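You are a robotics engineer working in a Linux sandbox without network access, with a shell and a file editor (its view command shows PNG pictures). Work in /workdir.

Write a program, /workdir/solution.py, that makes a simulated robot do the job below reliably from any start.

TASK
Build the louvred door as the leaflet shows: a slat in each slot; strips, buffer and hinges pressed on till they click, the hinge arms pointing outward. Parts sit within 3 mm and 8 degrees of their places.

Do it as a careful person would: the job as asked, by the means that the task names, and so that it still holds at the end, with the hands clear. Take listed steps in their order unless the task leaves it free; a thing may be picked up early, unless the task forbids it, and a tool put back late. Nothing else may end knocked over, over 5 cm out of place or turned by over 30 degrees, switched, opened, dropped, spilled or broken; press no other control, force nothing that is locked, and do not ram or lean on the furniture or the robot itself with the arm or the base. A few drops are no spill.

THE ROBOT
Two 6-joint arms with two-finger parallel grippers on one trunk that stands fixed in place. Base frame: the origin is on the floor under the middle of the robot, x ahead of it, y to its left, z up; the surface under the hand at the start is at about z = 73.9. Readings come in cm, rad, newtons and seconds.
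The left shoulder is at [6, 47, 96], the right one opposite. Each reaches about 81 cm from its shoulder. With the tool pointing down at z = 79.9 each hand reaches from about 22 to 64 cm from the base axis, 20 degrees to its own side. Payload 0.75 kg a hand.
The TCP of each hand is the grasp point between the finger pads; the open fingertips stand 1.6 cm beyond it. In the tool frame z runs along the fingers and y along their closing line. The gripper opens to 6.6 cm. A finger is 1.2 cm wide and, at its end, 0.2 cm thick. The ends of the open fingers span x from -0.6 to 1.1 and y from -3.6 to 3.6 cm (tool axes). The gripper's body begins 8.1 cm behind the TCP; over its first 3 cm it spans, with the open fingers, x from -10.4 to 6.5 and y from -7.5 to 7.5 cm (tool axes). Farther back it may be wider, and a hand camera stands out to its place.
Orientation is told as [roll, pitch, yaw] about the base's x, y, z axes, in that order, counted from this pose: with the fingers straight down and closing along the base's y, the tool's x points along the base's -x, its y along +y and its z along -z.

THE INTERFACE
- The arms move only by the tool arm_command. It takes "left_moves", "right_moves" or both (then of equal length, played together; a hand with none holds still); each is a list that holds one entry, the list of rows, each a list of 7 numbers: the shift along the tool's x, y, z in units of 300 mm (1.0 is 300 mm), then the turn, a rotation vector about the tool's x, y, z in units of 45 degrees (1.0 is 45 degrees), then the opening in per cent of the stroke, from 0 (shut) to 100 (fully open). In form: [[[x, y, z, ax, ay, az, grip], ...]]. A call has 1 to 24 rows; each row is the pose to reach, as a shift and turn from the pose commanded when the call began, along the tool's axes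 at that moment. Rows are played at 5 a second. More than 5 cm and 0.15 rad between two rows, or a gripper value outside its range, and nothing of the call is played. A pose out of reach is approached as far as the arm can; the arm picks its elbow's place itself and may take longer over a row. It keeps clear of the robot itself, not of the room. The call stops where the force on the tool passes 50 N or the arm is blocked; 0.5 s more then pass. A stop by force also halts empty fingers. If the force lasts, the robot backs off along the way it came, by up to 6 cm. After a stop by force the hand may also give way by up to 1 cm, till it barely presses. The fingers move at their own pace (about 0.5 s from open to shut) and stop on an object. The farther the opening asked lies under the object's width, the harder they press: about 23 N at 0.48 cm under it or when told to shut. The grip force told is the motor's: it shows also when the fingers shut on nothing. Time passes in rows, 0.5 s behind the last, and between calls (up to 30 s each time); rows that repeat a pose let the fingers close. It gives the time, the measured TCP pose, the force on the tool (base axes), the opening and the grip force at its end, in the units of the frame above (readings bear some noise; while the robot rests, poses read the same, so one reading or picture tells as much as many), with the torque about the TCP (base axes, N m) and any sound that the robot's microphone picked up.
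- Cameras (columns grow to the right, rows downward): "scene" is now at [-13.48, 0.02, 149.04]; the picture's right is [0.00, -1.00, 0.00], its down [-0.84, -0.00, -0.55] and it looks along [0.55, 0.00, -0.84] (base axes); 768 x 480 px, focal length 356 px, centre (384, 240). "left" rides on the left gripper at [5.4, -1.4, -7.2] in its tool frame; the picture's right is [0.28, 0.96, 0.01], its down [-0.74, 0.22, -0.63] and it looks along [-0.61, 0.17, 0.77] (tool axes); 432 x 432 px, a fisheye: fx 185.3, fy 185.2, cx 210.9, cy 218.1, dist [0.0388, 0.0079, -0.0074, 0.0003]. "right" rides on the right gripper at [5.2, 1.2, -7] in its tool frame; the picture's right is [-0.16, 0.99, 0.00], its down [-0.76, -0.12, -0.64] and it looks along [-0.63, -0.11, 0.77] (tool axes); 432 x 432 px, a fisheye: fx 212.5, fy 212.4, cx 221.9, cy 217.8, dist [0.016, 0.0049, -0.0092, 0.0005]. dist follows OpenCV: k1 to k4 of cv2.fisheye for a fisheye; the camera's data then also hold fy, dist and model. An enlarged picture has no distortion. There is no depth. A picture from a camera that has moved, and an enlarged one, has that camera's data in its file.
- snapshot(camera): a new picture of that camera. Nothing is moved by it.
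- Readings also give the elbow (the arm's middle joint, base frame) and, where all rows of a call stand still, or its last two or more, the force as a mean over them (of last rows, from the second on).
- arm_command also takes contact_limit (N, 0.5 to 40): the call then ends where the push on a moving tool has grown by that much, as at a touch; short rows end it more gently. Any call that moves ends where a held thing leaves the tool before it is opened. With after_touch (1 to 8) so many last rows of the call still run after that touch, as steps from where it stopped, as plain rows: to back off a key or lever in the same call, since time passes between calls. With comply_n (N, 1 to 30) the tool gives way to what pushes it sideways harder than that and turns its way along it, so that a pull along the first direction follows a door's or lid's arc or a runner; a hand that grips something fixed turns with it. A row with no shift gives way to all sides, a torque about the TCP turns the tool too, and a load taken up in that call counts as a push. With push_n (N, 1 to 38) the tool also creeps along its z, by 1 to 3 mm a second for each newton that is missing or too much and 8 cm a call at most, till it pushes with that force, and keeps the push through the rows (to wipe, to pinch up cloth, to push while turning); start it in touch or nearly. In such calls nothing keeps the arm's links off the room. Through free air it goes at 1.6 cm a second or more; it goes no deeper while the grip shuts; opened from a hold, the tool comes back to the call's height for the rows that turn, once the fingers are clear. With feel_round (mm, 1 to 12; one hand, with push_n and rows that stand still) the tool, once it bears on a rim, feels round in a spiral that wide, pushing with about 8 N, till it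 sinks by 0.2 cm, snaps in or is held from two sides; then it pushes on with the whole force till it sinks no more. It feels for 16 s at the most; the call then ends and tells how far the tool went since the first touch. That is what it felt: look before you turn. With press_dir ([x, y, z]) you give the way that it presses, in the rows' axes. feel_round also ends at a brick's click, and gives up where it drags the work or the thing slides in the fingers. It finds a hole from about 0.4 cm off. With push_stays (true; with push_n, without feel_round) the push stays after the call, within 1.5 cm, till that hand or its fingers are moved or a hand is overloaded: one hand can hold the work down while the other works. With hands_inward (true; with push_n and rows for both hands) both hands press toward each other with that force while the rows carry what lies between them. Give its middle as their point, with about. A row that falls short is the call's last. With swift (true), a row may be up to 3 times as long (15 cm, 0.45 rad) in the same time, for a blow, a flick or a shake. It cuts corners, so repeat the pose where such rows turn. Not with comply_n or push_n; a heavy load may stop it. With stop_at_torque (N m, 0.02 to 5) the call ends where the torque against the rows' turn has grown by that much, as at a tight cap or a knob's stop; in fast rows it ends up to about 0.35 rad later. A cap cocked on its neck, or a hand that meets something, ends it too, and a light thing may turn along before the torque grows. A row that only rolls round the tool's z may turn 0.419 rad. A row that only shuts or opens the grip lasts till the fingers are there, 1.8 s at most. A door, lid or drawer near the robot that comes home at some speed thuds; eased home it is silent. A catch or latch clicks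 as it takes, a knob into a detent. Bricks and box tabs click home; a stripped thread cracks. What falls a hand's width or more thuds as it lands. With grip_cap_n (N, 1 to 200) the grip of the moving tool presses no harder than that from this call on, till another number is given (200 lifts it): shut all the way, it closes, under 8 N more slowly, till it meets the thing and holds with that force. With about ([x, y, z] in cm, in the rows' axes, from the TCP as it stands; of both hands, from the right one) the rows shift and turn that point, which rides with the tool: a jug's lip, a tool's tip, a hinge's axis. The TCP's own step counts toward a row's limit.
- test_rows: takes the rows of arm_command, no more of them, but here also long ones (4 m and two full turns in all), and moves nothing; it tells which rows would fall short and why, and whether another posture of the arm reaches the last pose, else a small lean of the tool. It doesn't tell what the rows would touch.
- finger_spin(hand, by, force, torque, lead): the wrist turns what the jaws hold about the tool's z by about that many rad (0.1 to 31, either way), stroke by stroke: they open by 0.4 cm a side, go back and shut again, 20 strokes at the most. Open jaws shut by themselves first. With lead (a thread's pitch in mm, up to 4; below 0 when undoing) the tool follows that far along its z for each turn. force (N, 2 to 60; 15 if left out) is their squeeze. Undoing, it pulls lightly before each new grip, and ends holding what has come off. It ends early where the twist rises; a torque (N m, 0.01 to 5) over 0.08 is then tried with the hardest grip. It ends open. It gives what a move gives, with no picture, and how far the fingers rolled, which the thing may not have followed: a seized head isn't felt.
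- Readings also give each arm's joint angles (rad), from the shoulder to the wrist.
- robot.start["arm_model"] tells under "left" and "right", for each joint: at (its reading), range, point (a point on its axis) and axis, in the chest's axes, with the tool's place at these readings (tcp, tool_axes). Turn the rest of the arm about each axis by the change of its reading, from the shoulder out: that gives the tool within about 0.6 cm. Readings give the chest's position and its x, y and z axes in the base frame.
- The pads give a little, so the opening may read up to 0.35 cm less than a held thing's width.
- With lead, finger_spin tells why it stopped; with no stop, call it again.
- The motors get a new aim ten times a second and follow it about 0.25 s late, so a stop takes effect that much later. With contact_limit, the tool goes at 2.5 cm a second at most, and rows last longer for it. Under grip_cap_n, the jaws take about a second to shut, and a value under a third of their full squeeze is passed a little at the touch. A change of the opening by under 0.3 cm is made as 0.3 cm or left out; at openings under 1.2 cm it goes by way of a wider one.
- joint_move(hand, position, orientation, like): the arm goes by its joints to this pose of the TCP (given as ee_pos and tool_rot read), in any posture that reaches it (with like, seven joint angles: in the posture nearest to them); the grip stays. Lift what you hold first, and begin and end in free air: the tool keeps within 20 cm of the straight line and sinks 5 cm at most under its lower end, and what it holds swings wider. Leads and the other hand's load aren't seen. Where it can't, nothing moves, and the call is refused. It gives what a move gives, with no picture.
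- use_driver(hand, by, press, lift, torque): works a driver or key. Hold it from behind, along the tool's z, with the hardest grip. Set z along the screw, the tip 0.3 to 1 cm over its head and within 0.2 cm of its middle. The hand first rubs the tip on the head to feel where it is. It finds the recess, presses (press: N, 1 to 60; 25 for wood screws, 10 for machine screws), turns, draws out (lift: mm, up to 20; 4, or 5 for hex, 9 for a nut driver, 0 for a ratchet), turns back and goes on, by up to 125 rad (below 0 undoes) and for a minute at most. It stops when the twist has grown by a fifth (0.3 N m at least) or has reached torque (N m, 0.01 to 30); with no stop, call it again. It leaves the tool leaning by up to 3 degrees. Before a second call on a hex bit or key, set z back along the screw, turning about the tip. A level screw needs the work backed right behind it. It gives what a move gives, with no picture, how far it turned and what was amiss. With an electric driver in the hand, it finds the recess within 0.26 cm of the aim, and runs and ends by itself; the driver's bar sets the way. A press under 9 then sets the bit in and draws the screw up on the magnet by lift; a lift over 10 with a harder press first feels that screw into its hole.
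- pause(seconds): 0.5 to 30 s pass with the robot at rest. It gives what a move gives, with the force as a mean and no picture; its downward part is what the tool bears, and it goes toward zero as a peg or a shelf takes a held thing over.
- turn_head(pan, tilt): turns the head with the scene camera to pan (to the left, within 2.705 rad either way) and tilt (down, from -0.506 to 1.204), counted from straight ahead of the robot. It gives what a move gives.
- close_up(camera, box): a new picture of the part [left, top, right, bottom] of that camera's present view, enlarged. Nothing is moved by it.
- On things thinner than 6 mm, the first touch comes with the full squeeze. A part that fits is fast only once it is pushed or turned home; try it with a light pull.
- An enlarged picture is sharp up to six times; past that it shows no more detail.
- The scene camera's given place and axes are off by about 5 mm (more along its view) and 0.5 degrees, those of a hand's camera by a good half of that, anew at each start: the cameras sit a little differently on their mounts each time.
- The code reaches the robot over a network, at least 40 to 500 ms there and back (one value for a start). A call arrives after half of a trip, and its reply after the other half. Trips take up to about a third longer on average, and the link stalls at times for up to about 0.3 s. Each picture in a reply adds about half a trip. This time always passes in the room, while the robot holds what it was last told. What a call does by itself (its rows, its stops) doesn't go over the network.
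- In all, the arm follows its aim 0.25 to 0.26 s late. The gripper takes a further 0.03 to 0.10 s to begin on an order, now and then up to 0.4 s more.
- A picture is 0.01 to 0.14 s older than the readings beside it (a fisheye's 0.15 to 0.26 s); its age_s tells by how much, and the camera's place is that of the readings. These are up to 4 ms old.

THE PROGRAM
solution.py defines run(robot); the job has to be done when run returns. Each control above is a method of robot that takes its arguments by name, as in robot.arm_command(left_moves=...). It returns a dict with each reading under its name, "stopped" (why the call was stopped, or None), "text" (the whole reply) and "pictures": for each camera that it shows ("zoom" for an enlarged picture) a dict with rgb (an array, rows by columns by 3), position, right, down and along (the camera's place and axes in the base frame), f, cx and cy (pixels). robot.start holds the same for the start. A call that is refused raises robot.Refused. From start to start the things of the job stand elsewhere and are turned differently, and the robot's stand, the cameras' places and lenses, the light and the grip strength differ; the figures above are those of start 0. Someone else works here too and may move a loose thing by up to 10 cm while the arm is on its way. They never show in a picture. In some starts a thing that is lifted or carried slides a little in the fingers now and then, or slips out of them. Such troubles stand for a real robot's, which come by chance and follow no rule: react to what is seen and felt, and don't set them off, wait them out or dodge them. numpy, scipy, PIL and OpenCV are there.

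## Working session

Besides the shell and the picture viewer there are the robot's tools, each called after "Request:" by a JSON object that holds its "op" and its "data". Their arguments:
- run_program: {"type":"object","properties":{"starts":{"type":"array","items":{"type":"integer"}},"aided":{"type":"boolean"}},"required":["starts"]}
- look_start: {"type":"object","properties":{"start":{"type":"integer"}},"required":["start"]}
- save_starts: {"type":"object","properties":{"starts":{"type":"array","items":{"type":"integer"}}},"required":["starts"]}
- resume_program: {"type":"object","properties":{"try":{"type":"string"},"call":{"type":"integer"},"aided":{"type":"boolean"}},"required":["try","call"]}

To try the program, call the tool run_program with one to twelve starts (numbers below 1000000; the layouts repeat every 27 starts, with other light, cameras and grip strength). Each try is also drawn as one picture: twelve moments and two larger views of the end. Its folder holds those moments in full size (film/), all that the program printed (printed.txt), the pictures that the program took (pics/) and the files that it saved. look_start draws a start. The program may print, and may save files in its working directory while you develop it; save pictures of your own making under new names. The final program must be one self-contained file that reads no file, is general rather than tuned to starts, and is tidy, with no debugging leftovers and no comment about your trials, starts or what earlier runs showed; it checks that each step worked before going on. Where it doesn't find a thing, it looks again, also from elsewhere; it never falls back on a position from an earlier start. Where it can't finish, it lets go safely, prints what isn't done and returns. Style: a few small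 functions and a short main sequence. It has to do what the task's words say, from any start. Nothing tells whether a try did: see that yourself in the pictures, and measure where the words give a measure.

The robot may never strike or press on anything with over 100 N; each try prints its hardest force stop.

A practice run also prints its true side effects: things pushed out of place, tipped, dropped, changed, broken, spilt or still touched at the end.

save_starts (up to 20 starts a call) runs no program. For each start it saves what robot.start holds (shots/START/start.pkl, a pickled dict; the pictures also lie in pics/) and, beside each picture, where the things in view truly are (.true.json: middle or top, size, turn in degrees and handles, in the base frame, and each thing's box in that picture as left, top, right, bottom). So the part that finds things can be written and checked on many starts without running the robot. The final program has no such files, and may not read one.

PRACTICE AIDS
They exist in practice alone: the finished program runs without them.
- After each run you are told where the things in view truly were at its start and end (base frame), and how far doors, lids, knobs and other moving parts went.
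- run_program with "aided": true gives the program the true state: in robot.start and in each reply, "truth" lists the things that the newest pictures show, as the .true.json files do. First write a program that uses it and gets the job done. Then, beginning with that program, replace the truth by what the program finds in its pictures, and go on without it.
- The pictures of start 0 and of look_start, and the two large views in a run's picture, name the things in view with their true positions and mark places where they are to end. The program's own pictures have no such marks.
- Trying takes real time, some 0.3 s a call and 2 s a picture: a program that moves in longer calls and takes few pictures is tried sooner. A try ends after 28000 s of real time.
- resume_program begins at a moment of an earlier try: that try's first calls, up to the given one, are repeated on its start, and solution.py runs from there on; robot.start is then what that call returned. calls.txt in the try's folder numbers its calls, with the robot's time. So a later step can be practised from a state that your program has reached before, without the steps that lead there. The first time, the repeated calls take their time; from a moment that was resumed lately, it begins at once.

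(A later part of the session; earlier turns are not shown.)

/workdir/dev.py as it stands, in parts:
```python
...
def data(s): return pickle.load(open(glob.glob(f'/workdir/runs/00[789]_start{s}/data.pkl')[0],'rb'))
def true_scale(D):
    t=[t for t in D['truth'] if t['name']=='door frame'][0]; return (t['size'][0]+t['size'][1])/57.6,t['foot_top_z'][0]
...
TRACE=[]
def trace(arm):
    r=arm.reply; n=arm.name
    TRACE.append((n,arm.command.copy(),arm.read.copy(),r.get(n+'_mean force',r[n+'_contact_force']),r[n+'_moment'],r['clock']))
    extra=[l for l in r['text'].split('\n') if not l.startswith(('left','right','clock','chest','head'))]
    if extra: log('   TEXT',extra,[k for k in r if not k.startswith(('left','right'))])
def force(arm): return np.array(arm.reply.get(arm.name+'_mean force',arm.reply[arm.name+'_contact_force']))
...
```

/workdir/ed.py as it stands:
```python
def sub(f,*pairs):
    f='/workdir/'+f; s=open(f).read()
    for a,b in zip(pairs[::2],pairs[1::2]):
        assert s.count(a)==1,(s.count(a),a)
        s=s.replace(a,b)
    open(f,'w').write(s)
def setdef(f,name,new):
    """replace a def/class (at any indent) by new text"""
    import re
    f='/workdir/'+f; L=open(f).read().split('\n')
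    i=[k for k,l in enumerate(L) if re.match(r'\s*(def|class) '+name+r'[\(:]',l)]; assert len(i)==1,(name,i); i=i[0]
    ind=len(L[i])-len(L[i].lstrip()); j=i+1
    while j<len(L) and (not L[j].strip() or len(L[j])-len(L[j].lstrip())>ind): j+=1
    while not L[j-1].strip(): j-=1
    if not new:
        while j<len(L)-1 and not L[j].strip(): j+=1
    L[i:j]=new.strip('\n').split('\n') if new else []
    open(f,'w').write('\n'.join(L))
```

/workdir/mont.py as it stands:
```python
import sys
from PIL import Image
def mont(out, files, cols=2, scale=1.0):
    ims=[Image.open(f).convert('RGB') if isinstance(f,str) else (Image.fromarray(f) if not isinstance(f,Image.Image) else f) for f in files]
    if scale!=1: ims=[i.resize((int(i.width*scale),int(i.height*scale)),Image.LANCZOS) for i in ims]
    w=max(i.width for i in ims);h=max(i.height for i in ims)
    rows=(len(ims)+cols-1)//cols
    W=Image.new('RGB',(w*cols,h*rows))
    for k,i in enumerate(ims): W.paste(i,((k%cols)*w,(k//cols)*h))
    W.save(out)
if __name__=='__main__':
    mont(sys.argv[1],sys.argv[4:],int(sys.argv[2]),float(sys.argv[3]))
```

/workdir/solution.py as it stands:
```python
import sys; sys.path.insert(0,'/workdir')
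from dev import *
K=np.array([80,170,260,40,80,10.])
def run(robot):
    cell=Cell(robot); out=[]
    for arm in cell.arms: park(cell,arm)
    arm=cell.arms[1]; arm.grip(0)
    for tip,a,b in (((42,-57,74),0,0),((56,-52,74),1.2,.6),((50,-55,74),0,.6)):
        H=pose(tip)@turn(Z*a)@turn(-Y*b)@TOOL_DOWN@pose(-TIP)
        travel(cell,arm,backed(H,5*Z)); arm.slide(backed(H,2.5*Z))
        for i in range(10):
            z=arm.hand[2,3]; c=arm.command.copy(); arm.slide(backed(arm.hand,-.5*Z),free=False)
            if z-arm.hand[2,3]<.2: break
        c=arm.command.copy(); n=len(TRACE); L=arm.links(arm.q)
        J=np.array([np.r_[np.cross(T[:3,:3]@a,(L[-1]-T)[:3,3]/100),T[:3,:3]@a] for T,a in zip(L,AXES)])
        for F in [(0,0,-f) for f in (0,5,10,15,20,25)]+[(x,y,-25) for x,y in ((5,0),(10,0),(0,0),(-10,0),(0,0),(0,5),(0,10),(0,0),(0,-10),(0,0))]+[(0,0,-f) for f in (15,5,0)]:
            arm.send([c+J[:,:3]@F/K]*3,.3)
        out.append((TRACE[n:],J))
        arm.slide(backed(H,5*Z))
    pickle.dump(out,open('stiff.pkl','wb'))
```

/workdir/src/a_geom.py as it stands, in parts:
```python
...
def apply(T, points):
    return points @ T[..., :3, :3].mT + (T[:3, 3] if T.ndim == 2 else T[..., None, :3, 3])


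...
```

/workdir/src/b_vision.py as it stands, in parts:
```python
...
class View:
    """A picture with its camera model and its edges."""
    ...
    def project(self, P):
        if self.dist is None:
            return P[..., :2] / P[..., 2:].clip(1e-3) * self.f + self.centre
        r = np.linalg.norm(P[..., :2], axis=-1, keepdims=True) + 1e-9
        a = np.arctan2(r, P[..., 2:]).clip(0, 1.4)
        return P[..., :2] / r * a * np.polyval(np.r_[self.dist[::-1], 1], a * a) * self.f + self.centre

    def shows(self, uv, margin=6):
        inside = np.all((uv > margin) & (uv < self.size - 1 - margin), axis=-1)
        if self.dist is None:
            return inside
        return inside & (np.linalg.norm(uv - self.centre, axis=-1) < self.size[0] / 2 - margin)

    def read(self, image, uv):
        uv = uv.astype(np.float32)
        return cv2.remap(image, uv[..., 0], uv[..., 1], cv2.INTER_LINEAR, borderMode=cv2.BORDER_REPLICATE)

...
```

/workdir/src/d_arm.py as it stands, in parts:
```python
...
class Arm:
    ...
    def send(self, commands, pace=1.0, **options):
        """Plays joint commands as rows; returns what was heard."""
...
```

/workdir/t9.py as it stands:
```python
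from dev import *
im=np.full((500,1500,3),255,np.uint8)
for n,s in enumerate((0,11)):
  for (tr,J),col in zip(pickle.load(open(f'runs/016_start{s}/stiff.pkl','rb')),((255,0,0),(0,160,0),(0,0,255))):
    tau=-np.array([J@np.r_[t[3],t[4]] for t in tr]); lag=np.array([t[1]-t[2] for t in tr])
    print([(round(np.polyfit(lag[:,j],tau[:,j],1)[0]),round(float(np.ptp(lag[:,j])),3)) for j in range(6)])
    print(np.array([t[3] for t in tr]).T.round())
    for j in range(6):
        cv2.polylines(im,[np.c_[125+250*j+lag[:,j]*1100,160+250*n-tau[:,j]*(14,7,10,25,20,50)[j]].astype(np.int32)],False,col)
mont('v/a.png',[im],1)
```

Request:
{"op": "run_program", "data": {"starts": [0,11], "aided": true}}

```text
start 0: the program crashed; ended at 30 s after 17 calls; force stops 1, the hardest at 50 N; side effects: none; picture: runs/016_start0/film.png
truly, at the start (base frame, cm): door frame middle [45.3, -2.9, 76.2], turned -101.0 degrees; louvre slat middle [59.4, 41.8, 76.4], turned 0.0 degrees; louvre slat middle [58.7, 38.8, 76.4], turned 0.0 degrees; louvre slat middle [58.0, 35.8, 76.4], turned 0.0 degrees; louvre slat middle [57.3, 32.8, 76.4], turned 0.0 degrees; louvre slat middle [56.6, 29.8, 76.4], turned 0.0 degrees; louvre slat middle [56.0, 26.7, 76.4], turned 0.0 degrees; louvre slat middle [55.3, 23.7, 76.4], turned 0.0 degrees; louvre slat middle [54.6, 20.7, 76.4], turned 0.0 degrees; cover strip middle [39.6, -25.6, 74.7], turned -4.0 degrees; cover strip middle [60.8, -25.3, 74.7], turned -90.0 degrees; door hinge middle [49.0, -43.2, 75.3], turned 126.0 degrees; door hinge middle [33.1, -43.4, 76.0], turned 67.0 degrees; door buffer middle [40.3, -43.6, 74.7], turned -177.0 degrees; hinge holder middle [42.4, -34.7, 74.8], turned -97.0 degrees; slat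 rack middle [57.0, 31.3, 74.9], turned -103.0 degrees
truly, at the end (base frame, cm): door frame middle [45.3, -2.9, 76.2], turned -101.0 degrees; louvre slat middle [59.4, 41.8, 76.4], turned 0.0 degrees; louvre slat middle [58.7, 38.8, 76.4], turned 0.0 degrees; louvre slat middle [58.0, 35.8, 76.4], turned 0.0 degrees; louvre slat middle [57.3, 32.8, 76.4], turned 0.0 degrees; louvre slat middle [56.6, 29.8, 76.4], turned 0.0 degrees; louvre slat middle [56.0, 26.7, 76.4], turned 0.0 degrees; louvre slat middle [55.3, 23.7, 76.4], turned 0.0 degrees; louvre slat middle [54.6, 20.7, 76.4], turned 0.0 degrees; cover strip middle [39.6, -25.6, 74.7], turned -4.0 degrees; cover strip middle [60.8, -25.3, 74.7], turned -90.0 degrees; door hinge middle [49.0, -43.2, 75.3], turned 126.0 degrees; door hinge middle [33.1, -43.4, 76.0], turned 67.0 degrees; door buffer middle [40.3, -43.6, 74.7], turned -177.0 degrees; plinth clip middle [40.4, -73.9, 76.1], turned -95.0 degrees; leg plate middle [47.1, -74.5, 75.8], turned -95.0 degrees
   TEXT ['stops so far: 1, the hardest at 50 N', 'stopped in row 3 (right hand): the force on the tool passed its limit at 50 N (the readings are from after the stop); the commanded pose is now the measured one'] ['stopped', 'text', 'clock', 'chest position', 'chest axes', 'head pan, tilt', 'stops so far', 'stopped in row 3 (right hand)', 'truth', 'pictures']
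Traceback (most recent call last):
  File "solution.py", line 17, in run
    arm.send([c+J[:,:3]@F/K]*3,.3)
    ~~~~~~~~^^^^^^^^^^^^^^^^^^^^^^
  File "/workdir/src/d_arm.py", line 82, in send
    raise Failed(f"the {self.name} arm stopped: {self.reply['stopped']}")
dev.Failed: the right arm stopped: stopped in row 3 (right hand): the force on the tool passed its limit at 50 N (the readings are from after the stop); the commanded pose is now the measured one

start 11: the program crashed; ended at 28 s after 18 calls; force stops 1, the hardest at 50 N; side effects: none; picture: runs/016_start11/film.png
truly, at the start (base frame, cm): door frame middle [40.0, 1.6, 75.6], turned -93.0 degrees; louvre slat middle [43.0, 47.3, 75.8], turned 67.0 degrees; louvre slat middle [41.9, 44.6, 75.8], turned 67.0 degrees; louvre slat middle [40.7, 41.8, 75.8], turned 67.0 degrees; louvre slat middle [39.5, 39.0, 75.8], turned 67.0 degrees; louvre slat middle [38.4, 36.3, 75.8], turned 67.0 degrees; louvre slat middle [37.2, 33.5, 75.8], turned 67.0 degrees; louvre slat middle [36.0, 30.7, 75.8], turned 67.0 degrees; louvre slat middle [34.9, 28.0, 75.8], turned 67.0 degrees; cover strip middle [44.7, -19.3, 74.2], turned 2.0 degrees; cover strip middle [51.7, -24.4, 74.2], turned -176.0 degrees; door hinge middle [37.5, -38.5, 75.4], turned -63.0 degrees; door hinge middle [63.3, -35.1, 75.4], turned -147.0 degrees; door buffer middle [24.5, -21.9, 74.2], turned -125.0 degrees; slat rack middle [38.9, 37.6, 74.4], turned -113.0 degrees; hinge holder middle [39.7, -32.8, 74.2], turned -90.0 degrees
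truly, at the end (base frame, cm): door frame middle [40.0, 1.6, 75.6], turned -93.0 degrees; louvre slat middle [43.0, 47.3, 75.8], turned 67.0 degrees; louvre slat middle [41.9, 44.6, 75.8], turned 67.0 degrees; louvre slat middle [40.7, 41.8, 75.8], turned 67.0 degrees; louvre slat middle [39.5, 39.0, 75.8], turned 67.0 degrees; louvre slat middle [38.4, 36.3, 75.8], turned 67.0 degrees; louvre slat middle [37.2, 33.5, 75.8], turned 67.0 degrees; louvre slat middle [36.0, 30.7, 75.8], turned 67.0 degrees; louvre slat middle [34.9, 28.0, 75.8], turned 67.0 degrees; cover strip middle [44.7, -19.3, 74.2], turned 2.0 degrees; cover strip middle [51.7, -24.4, 74.2], turned -176.0 degrees; door hinge middle [37.5, -38.5, 75.4], turned -63.0 degrees; door hinge middle [63.3, -35.1, 75.4], turned -147.0 degrees; door buffer middle [24.5, -21.9, 74.2], turned -125.0 degrees; plinth clip middle [44.4, -69.7, 75.5], turned -90.0 degrees; plate holder middle [50.8, -74.7, 74.0], turned -90.0 degrees
   TEXT ['stops so far: 1, the hardest at 50 N', 'stopped in row 3 (right hand): the force on the tool passed its limit at 50 N (the readings are from after the stop); the commanded pose is now the measured one'] ['stopped', 'text', 'clock', 'chest position', 'chest axes', 'head pan, tilt', 'stops so far', 'stopped in row 3 (right hand)', 'truth', 'pictures']
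Traceback (most recent call last):
  File "solution.py", line 17, in run
    arm.send([c+J[:,:3]@F/K]*3,.3)
    ~~~~~~~~^^^^^^^^^^^^^^^^^^^^^^
  File "/workdir/src/d_arm.py", line 82, in send
    raise Failed(f"the {self.name} arm stopped: {self.reply['stopped']}")
dev.Failed: the right arm stopped: stopped in row 3 (right hand): the force on the tool passed its limit at 50 N (the readings are from after the stop); the commanded pose is now the measured one
```

```bash
cd /workdir && python3 t9.py
```

```text
Traceback (most recent call last):
  File "/workdir/t9.py", line 4, in <module>
    for (tr,J),col in zip(pickle.load(open(f'runs/016_start{s}/stiff.pkl','rb')),((255,0,0),(0,160,0),(0,0,255))):
                                      ~~~~^^^^^^^^^^^^^^^^^^^^^^^^^^^^^^^^^^^^^
FileNotFoundError: [Errno 2] No such file or directory: 'runs/016_start0/stiff.pkl'
```

View /workdir/v/a.png

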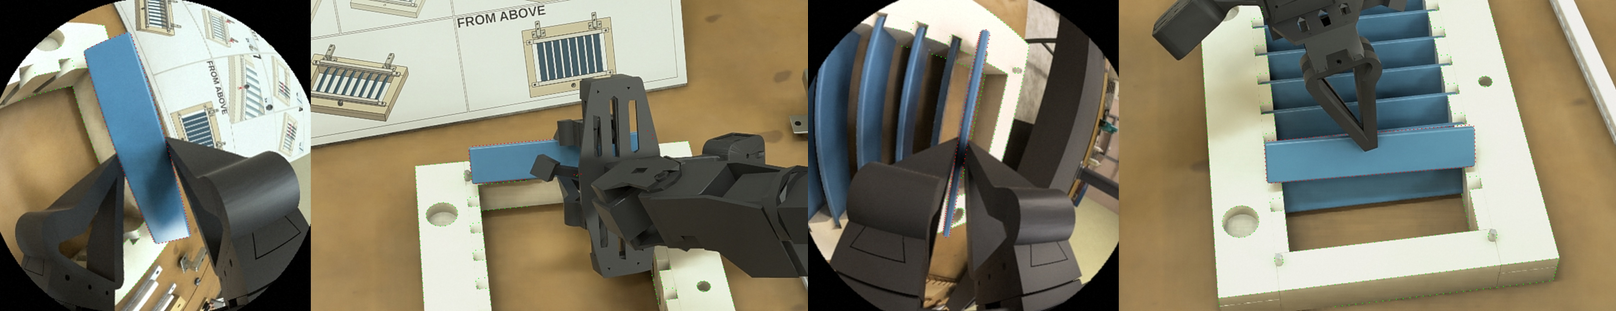

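```bash
cd /workdir && python3 - <<'EOF'
from ed import *
sub('solution.py','            arm.send([c+J[:,:3]@F/K]*3,.3)\n','            try: arm.send([c+.7*J[:,:3]@F/K]*3,.3)\n            except Failed: TRACE.pop(); break\n')
EOF
```

```text
(no output)
```

Request:
{"op": "run_program", "data": {"starts": [0,11], "aided": true}}

```text
start 0: the program ran to its end; ended at 120 s after 73 calls; force stops 1, the hardest at 50 N; side effects: none; picture: runs/017_start0/film.png
truly, at the start (base frame, cm): door frame middle [45.3, -2.9, 76.2], turned -101.0 degrees; louvre slat middle [59.4, 41.8, 76.4], turned 0.0 degrees; louvre slat middle [58.7, 38.8, 76.4], turned 0.0 degrees; louvre slat middle [58.0, 35.8, 76.4], turned 0.0 degrees; louvre slat middle [57.3, 32.8, 76.4], turned 0.0 degrees; louvre slat middle [56.6, 29.8, 76.4], turned 0.0 degrees; louvre slat middle [56.0, 26.7, 76.4], turned 0.0 degrees; louvre slat middle [55.3, 23.7, 76.4], turned 0.0 degrees; louvre slat middle [54.6, 20.7, 76.4], turned 0.0 degrees; cover strip middle [39.6, -25.6, 74.7], turned -4.0 degrees; cover strip middle [60.8, -25.3, 74.7], turned -90.0 degrees; door hinge middle [49.0, -43.2, 75.3], turned 126.0 degrees; door hinge middle [33.1, -43.4, 76.0], turned 67.0 degrees; door buffer middle [40.3, -43.6, 74.7], turned -177.0 degrees; hinge holder middle [42.4, -34.7, 74.8], turned -97.0 degrees; slat rack middle [57.0, 31.3, 74.9], turned -103.0 degrees
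truly, at the end (base frame, cm): door frame middle [45.3, -2.9, 76.2], turned -101.0 degrees; louvre slat middle [59.4, 41.8, 76.4], turned 0.0 degrees; louvre slat middle [58.7, 38.8, 76.4], turned 0.0 degrees; louvre slat middle [58.0, 35.8, 76.4], turned 0.0 degrees; louvre slat middle [57.3, 32.8, 76.4], turned 0.0 degrees; louvre slat middle [56.6, 29.8, 76.4], turned 0.0 degrees; louvre slat middle [56.0, 26.7, 76.4], turned 0.0 degrees; louvre slat middle [55.3, 23.7, 76.4], turned 0.0 degrees; louvre slat middle [54.6, 20.7, 76.4], turned 0.0 degrees; cover strip middle [39.6, -25.6, 74.7], turned -4.0 degrees; cover strip middle [60.8, -25.3, 74.7], turned -90.0 degrees; door hinge middle [49.0, -43.2, 75.3], turned 126.0 degrees; door hinge middle [33.1, -43.4, 76.0], turned 67.0 degrees; door buffer middle [40.3, -43.6, 74.7], turned -177.0 degrees; leg plate middle [47.1, -74.5, 75.8], turned -95.0 degrees; leg plate middle [54.3, -75.1, 75.8], turned -95.0 degrees
   TEXT ['stops so far: 1, the hardest at 50 N', 'stopped in row 3 (right hand): the force on the tool passed its limit at 50 N (the readings are from after the stop); the commanded pose is now the measured one'] ['stopped', 'text', 'clock', 'chest position', 'chest axes', 'head pan, tilt', 'stops so far', 'stopped in row 3 (right hand)', 'truth', 'pictures']
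   TEXT ['stops so far: 1, the hardest at 50 N'] ['stopped', 'text', 'clock', 'chest position', 'chest axes', 'head pan, tilt', 'stops so far', 'truth', 'pictures']

start 11: the program ran to its end; ended at 114 s after 83 calls; force stops 1, the hardest at 50 N; side effects: none; picture: runs/017_start11/film.png
truly, at the start (base frame, cm): door frame middle [40.0, 1.6, 75.6], turned -93.0 degrees; louvre slat middle [43.0, 47.3, 75.8], turned 67.0 degrees; louvre slat middle [41.9, 44.6, 75.8], turned 67.0 degrees; louvre slat middle [40.7, 41.8, 75.8], turned 67.0 degrees; louvre slat middle [39.5, 39.0, 75.8], turned 67.0 degrees; louvre slat middle [38.4, 36.3, 75.8], turned 67.0 degrees; louvre slat middle [37.2, 33.5, 75.8], turned 67.0 degrees; louvre slat middle [36.0, 30.7, 75.8], turned 67.0 degrees; louvre slat middle [34.9, 28.0, 75.8], turned 67.0 degrees; cover strip middle [44.7, -19.3, 74.2], turned 2.0 degrees; cover strip middle [51.7, -24.4, 74.2], turned -176.0 degrees; door hinge middle [37.5, -38.5, 75.4], turned -63.0 degrees; door hinge middle [63.3, -35.1, 75.4], turned -147.0 degrees; door buffer middle [24.5, -21.9, 74.2], turned -125.0 degrees; slat rack middle [38.9, 37.6, 74.4], turned -113.0 degrees; hinge holder middle [39.7, -32.8, 74.2], turned -90.0 degrees
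truly, at the end (base frame, cm): door frame middle [40.0, 1.6, 75.6], turned -93.0 degrees; louvre slat middle [43.0, 47.3, 75.8], turned 67.0 degrees; louvre slat middle [41.9, 44.6, 75.8], turned 67.0 degrees; louvre slat middle [40.7, 41.8, 75.8], turned 67.0 degrees; louvre slat middle [39.5, 39.0, 75.8], turned 67.0 degrees; louvre slat middle [38.4, 36.3, 75.8], turned 67.0 degrees; louvre slat middle [37.2, 33.5, 75.8], turned 67.0 degrees; louvre slat middle [36.0, 30.7, 75.8], turned 67.0 degrees; louvre slat middle [34.9, 28.0, 75.8], turned 67.0 degrees; cover strip middle [44.7, -19.3, 74.2], turned 2.0 degrees; cover strip middle [51.7, -24.4, 74.2], turned -176.0 degrees; door hinge middle [37.5, -38.5, 75.4], turned -63.0 degrees; door hinge middle [63.3, -35.1, 75.4], turned -147.0 degrees; door buffer middle [24.5, -21.9, 74.2], turned -125.0 degrees; leg plate middle [50.8, -69.6, 75.2], turned -90.0 degrees; plinth clip middle [44.4, -69.7, 75.5], turned -90.0 degrees
r', 'truth', 'pictures']
   TEXT ['stops so far: 1, the hardest at 50 N'] ['stopped', 'text', 'clock', 'chest position', 'chest axes', 'head pan, tilt', 'stops so far', 'truth', 'pictures']
   TEXT ['stops so far: 1, the hardest at 50 N'] ['stopped', 'text', 'clock', 'chest position', 'chest axes', 'head pan, tilt', 'stops so far', 'truth', 'pictures']
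   TEXT ['stops so far: 1, the hardest at 50 N'] ['stopped', 'text', 'clock', 'chest position', 'chest axes', 'head pan, tilt', 'stops so far', 'truth', 'pictures']
   TEXT ['stops so far: 1, the hardest at 50 N'] ['stopped', 'text', 'clock', 'chest position', 'chest axes', 'head pan, tilt', 'stops so far', 'truth', 'pictures']
   TEXT ['stops so far: 1, the hardest at 50 N'] ['stopped', 'text', 'clock', 'chest position', 'chest axes', 'head pan, tilt', 'stops so far', 'truth', 'pictures']
   TEXT ['stops so far: 1, the hardest at 50 N'] ['stopped', 'text', 'clock', 'chest position', 'chest axes', 'head pan, tilt', 'stops so far', 'truth', 'pictures']
   TEXT ['stops so far: 1, the hardest at 50 N'] ['stopped', 'text', 'clock', 'chest position', 'chest axes', 'head pan, tilt', 'stops so far', 'truth', 'pictures']
   TEXT ['stops so far: 1, the hardest at 50 N'] ['stopped', 'text', 'clock', 'chest position', 'chest axes', 'head pan, tilt', 'stops so far', 'truth', 'pictures']
   TEXT ['stops so far: 1, the hardest at 50 N'] ['stopped', 'text', 'clock', 'chest position', 'chest axes', 'head pan, tilt', 'stops so far', 'truth', 'pictures']
   TEXT ['stops so far: 1, the hardest at 50 N'] ['stopped', 'text', 'clock', 'chest position', 'chest axes', 'head pan, tilt', 'stops so far', 'truth', 'pictures']
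   TEXT ['stops so far: 1, the hardest at 50 N'] ['stopped', 'text', 'clock', 'chest position', 'chest axes', 'head pan, tilt', 'stops so far', 'truth', 'pictures']
   TEXT ['stops so far: 1, the hardest at 50 N'] ['stopped', 'text', 'clock', 'chest position', 'chest axes', 'head pan, tilt', 'stops so far', 'truth', 'pictures']
   TEXT ['stops so far: 1, the hardest at 50 N'] ['stopped', 'text', 'clock', 'chest position', 'chest axes', 'head pan, tilt', 'stops so far', 'truth', 'pictures']
   TEXT ['stops so far: 1, the hardest at 50 N'] ['stopped', 'text', 'clock', 'chest position', 'chest axes', 'head pan, tilt', 'stops so far', 'truth', 'pictures']
   TEXT ['stops so far: 1, the hardest at 50 N'] ['stopped', 'text', 'clock', 'chest position', 'chest axes', 'head pan, tilt', 'stops so far', 'truth', 'pictures']
```

```bash
cd /workdir && sed -i s/016_/017_/ t9.py; python3 t9.py
```

```text
[(73, 0.066), (227, 0.046), (238, 0.025), (53, 0.034), (69, 0.033), (3, 0.008)]
[[ -0.  -0.  -8.  -7.  -4.  -3. -10. -14.  -4.   1.  -7. -11.  -8.  -6.  -4.  -5.  -7.  -5.  -2.]
 [  0.   0.   3.   2.   1.   1.   2.   2.   1.   1.   3.  -0.  -4.   1.   8.   1.   2.   2.   1.]
 [ 13.  20.  24.  29.  33.  37.  39.  38.  40.  41.  38.  39.  40.  39.  38.  40.  32.  19.  15.]]
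[(86, 0.087), (252, 0.058), (253, 0.031), (65, 0.057), (125, 0.033), (13, 0.014)]
[[-10. -10. -10. -13. -17.  -8. -12. -26.  -9.  -3. -11. -12.  -8. -17. -16.  -5.  -3.  -9.  -8.]
 [  1.   2.   2.   3.   5.  -0.   1.   5.  -0.   3.   2.  -1.  -7.   5.  11.  -1.  -3.   1.   1.]
 [ 14.  18.  24.  29.  34.  39.  39.  40.  41.  41.  39.  40.  39.  40.  40.  40.  30.  19.  14.]]
[(-39, 0.002), (203, 0.024), (99, 0.007), (5, 0.043), (46, 0.022), (-5, 0.04)]
[[-20. -21. -23. -25.]
 [  4.   5.   5.   6.]
 [ 23.  28.  29.  37.]]
[(60, 0.018), (207, 0.047), (258, 0.023), (36, 0.009), (83, 0.034), (12, 0.01)]
[[ -1.  -5.  -6.  -5.  -4.  -5. -11. -12.  -6.   2.  -8.]
 [  1.   2.   3.   1.   1.   2.   3.   2.   2.   2.   3.]
 [ 22.  26.  33.  36.  41.  44.  46.  45.  47.  48.  48.]]
[(72, 0.087), (274, 0.058), (372, 0.032), (69, 0.056), (88, 0.029), (-21, 0.007)]
[[-10. -15.  -9. -16.  -7.  -7. -18. -19. -11.  -2.  -5.  -1. -11.  -4.  -7.  -1.  -5.  -4. -11.]
 [  2.   3.   1.   4.  -1.  -0.   3.   2.   1.   2.  -1.  -6.  -4.  -2.   6.  -3.  -1.  -2.   2.]
 [ 12.  19.  23.  28.  33.  38.  39.  38.  41.  42.  38.  38.  37.  38.  40.  38.  30.  18.  14.]]
[(63, 0.075), (220, 0.051), (244, 0.034), (2, 0.063), (99, 0.03), (3, 0.058)]
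[[-13. -13. -13. -14. -12. -13. -20. -20. -15.  -7. -11. -11. -12. -12. -14. -14. -16. -10.  -6.]
 [  2.   3.   3.   4.   5.   4.   5.   4.   6.   5.   4.   3.  -2.   4.  10.   6.   3.   3.   1.]
 [ 17.  19.  23.  27.  32.  36.  36.  34.  38.  40.  36.  35.  35.  34.  36.  37.  31.  18.  12.]]
```

```bash
cd /workdir
python3 - <<'EOF'
from ed import *
sub('dev.py',"'chest','head'))]","'chest','head','stops so far'))]",",[k for k in r if not k.startswith(('left','right'))])",",[k for k in r if not k.startswith(('left','right','st','text','c','head','truth','pic'))])")
EOF
cat > t12.py <<'EOF'
from dev import *
ims=[]
for s in range(15):
    D=data(s);k,z=true_scale(D)
    gx,gy=np.meshgrid(np.arange(78,16,-.2),np.arange(5,-66,-.2),indexing='ij');P=np.dstack([gx,gy,0*gx+z+1.2])
    out=np.zeros(gx.shape+(3,),np.uint8)
    for p in D['tiles'][::-1]:
        v=View(p);uv=v.project(apply(inv(v.told),P));m=v.shows(uv,1);out[m]=v.read(v.rgb,uv)[m]
    ims.append(out)
mont('v/a.png',ims,5,1)
EOF
python3 t12.py
```

```text
(no output)
```

View /workdir/v/a.png

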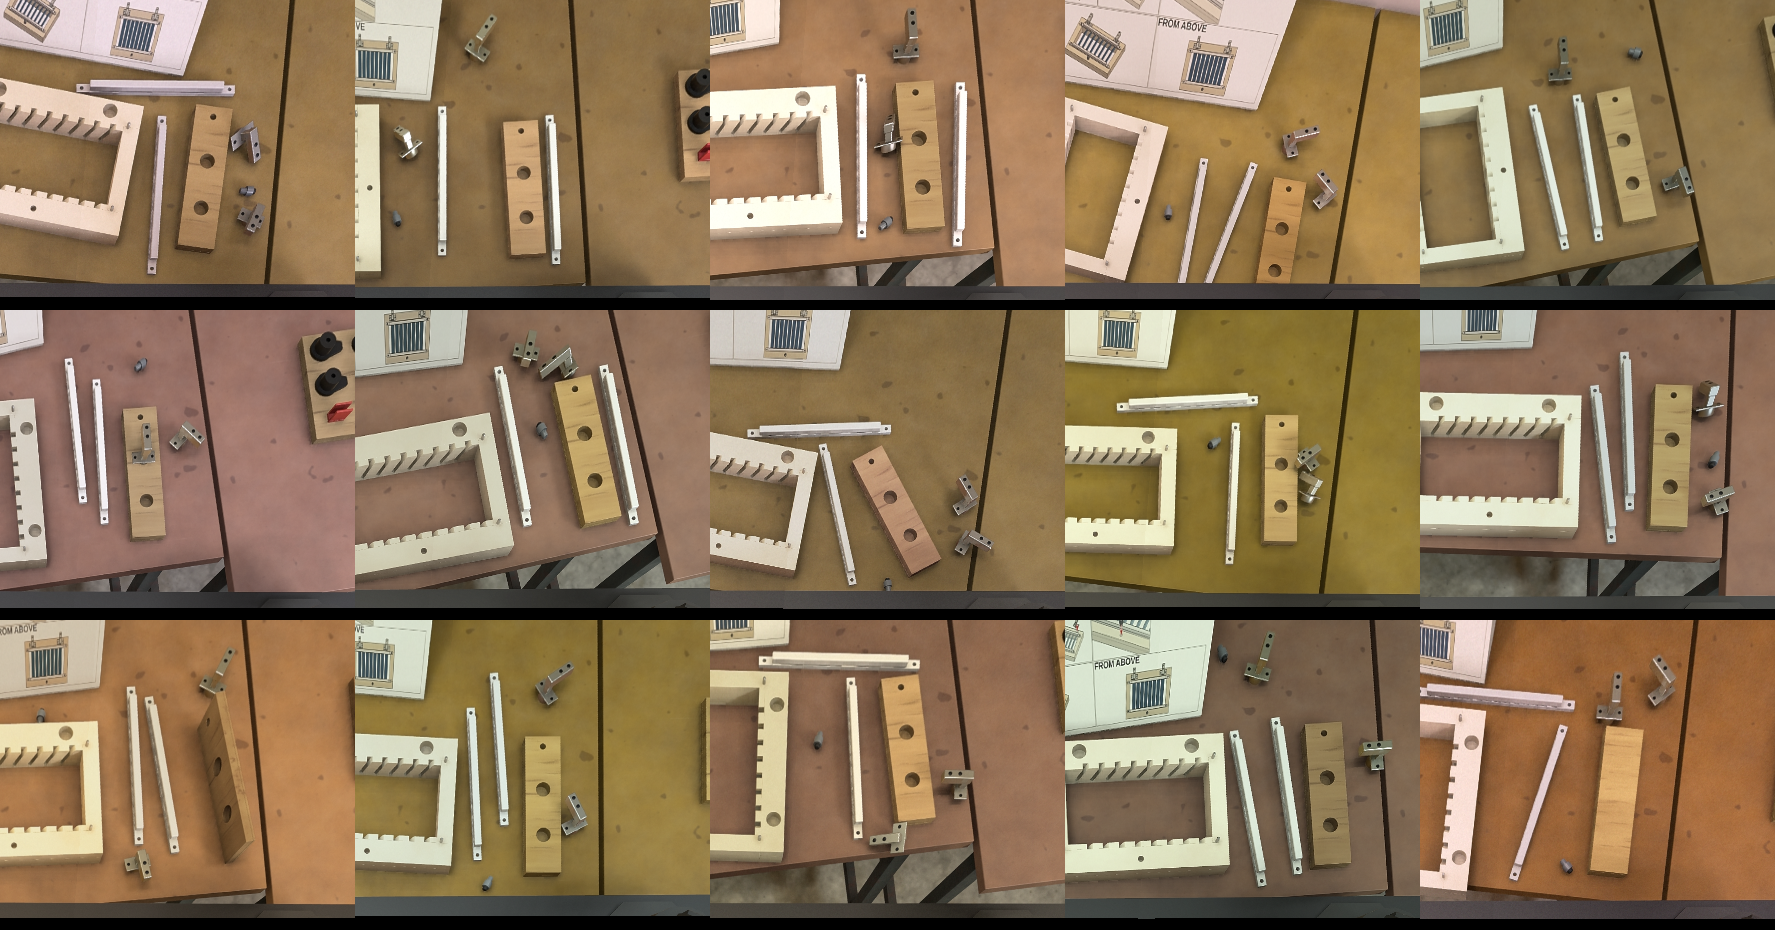

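```bash
cd /workdir && ls && wc -l src/*.py dev.py
```

```text
__pycache__
arm_obs.pkl
bundle.py
dev.py
ed.py
exp_base.py
exp_slats.py
mont.py
o1
o2
pics
runs
shots
solution.py
src
start0
t1.py
t10.py
t11.py
t12.py
t2.py
t3.py
t4.py
t5.py
t6.py
t7.py
t8.py
t9.py
v
   68 src/a_geom.py
  251 src/b_vision.py
   96 src/c_shapes.py
  112 src/d_arm.py
  199 src/e_cell.py
  119 src/f_plan.py
   98 src/h_skills.py
   94 dev.py
 1037 total
```

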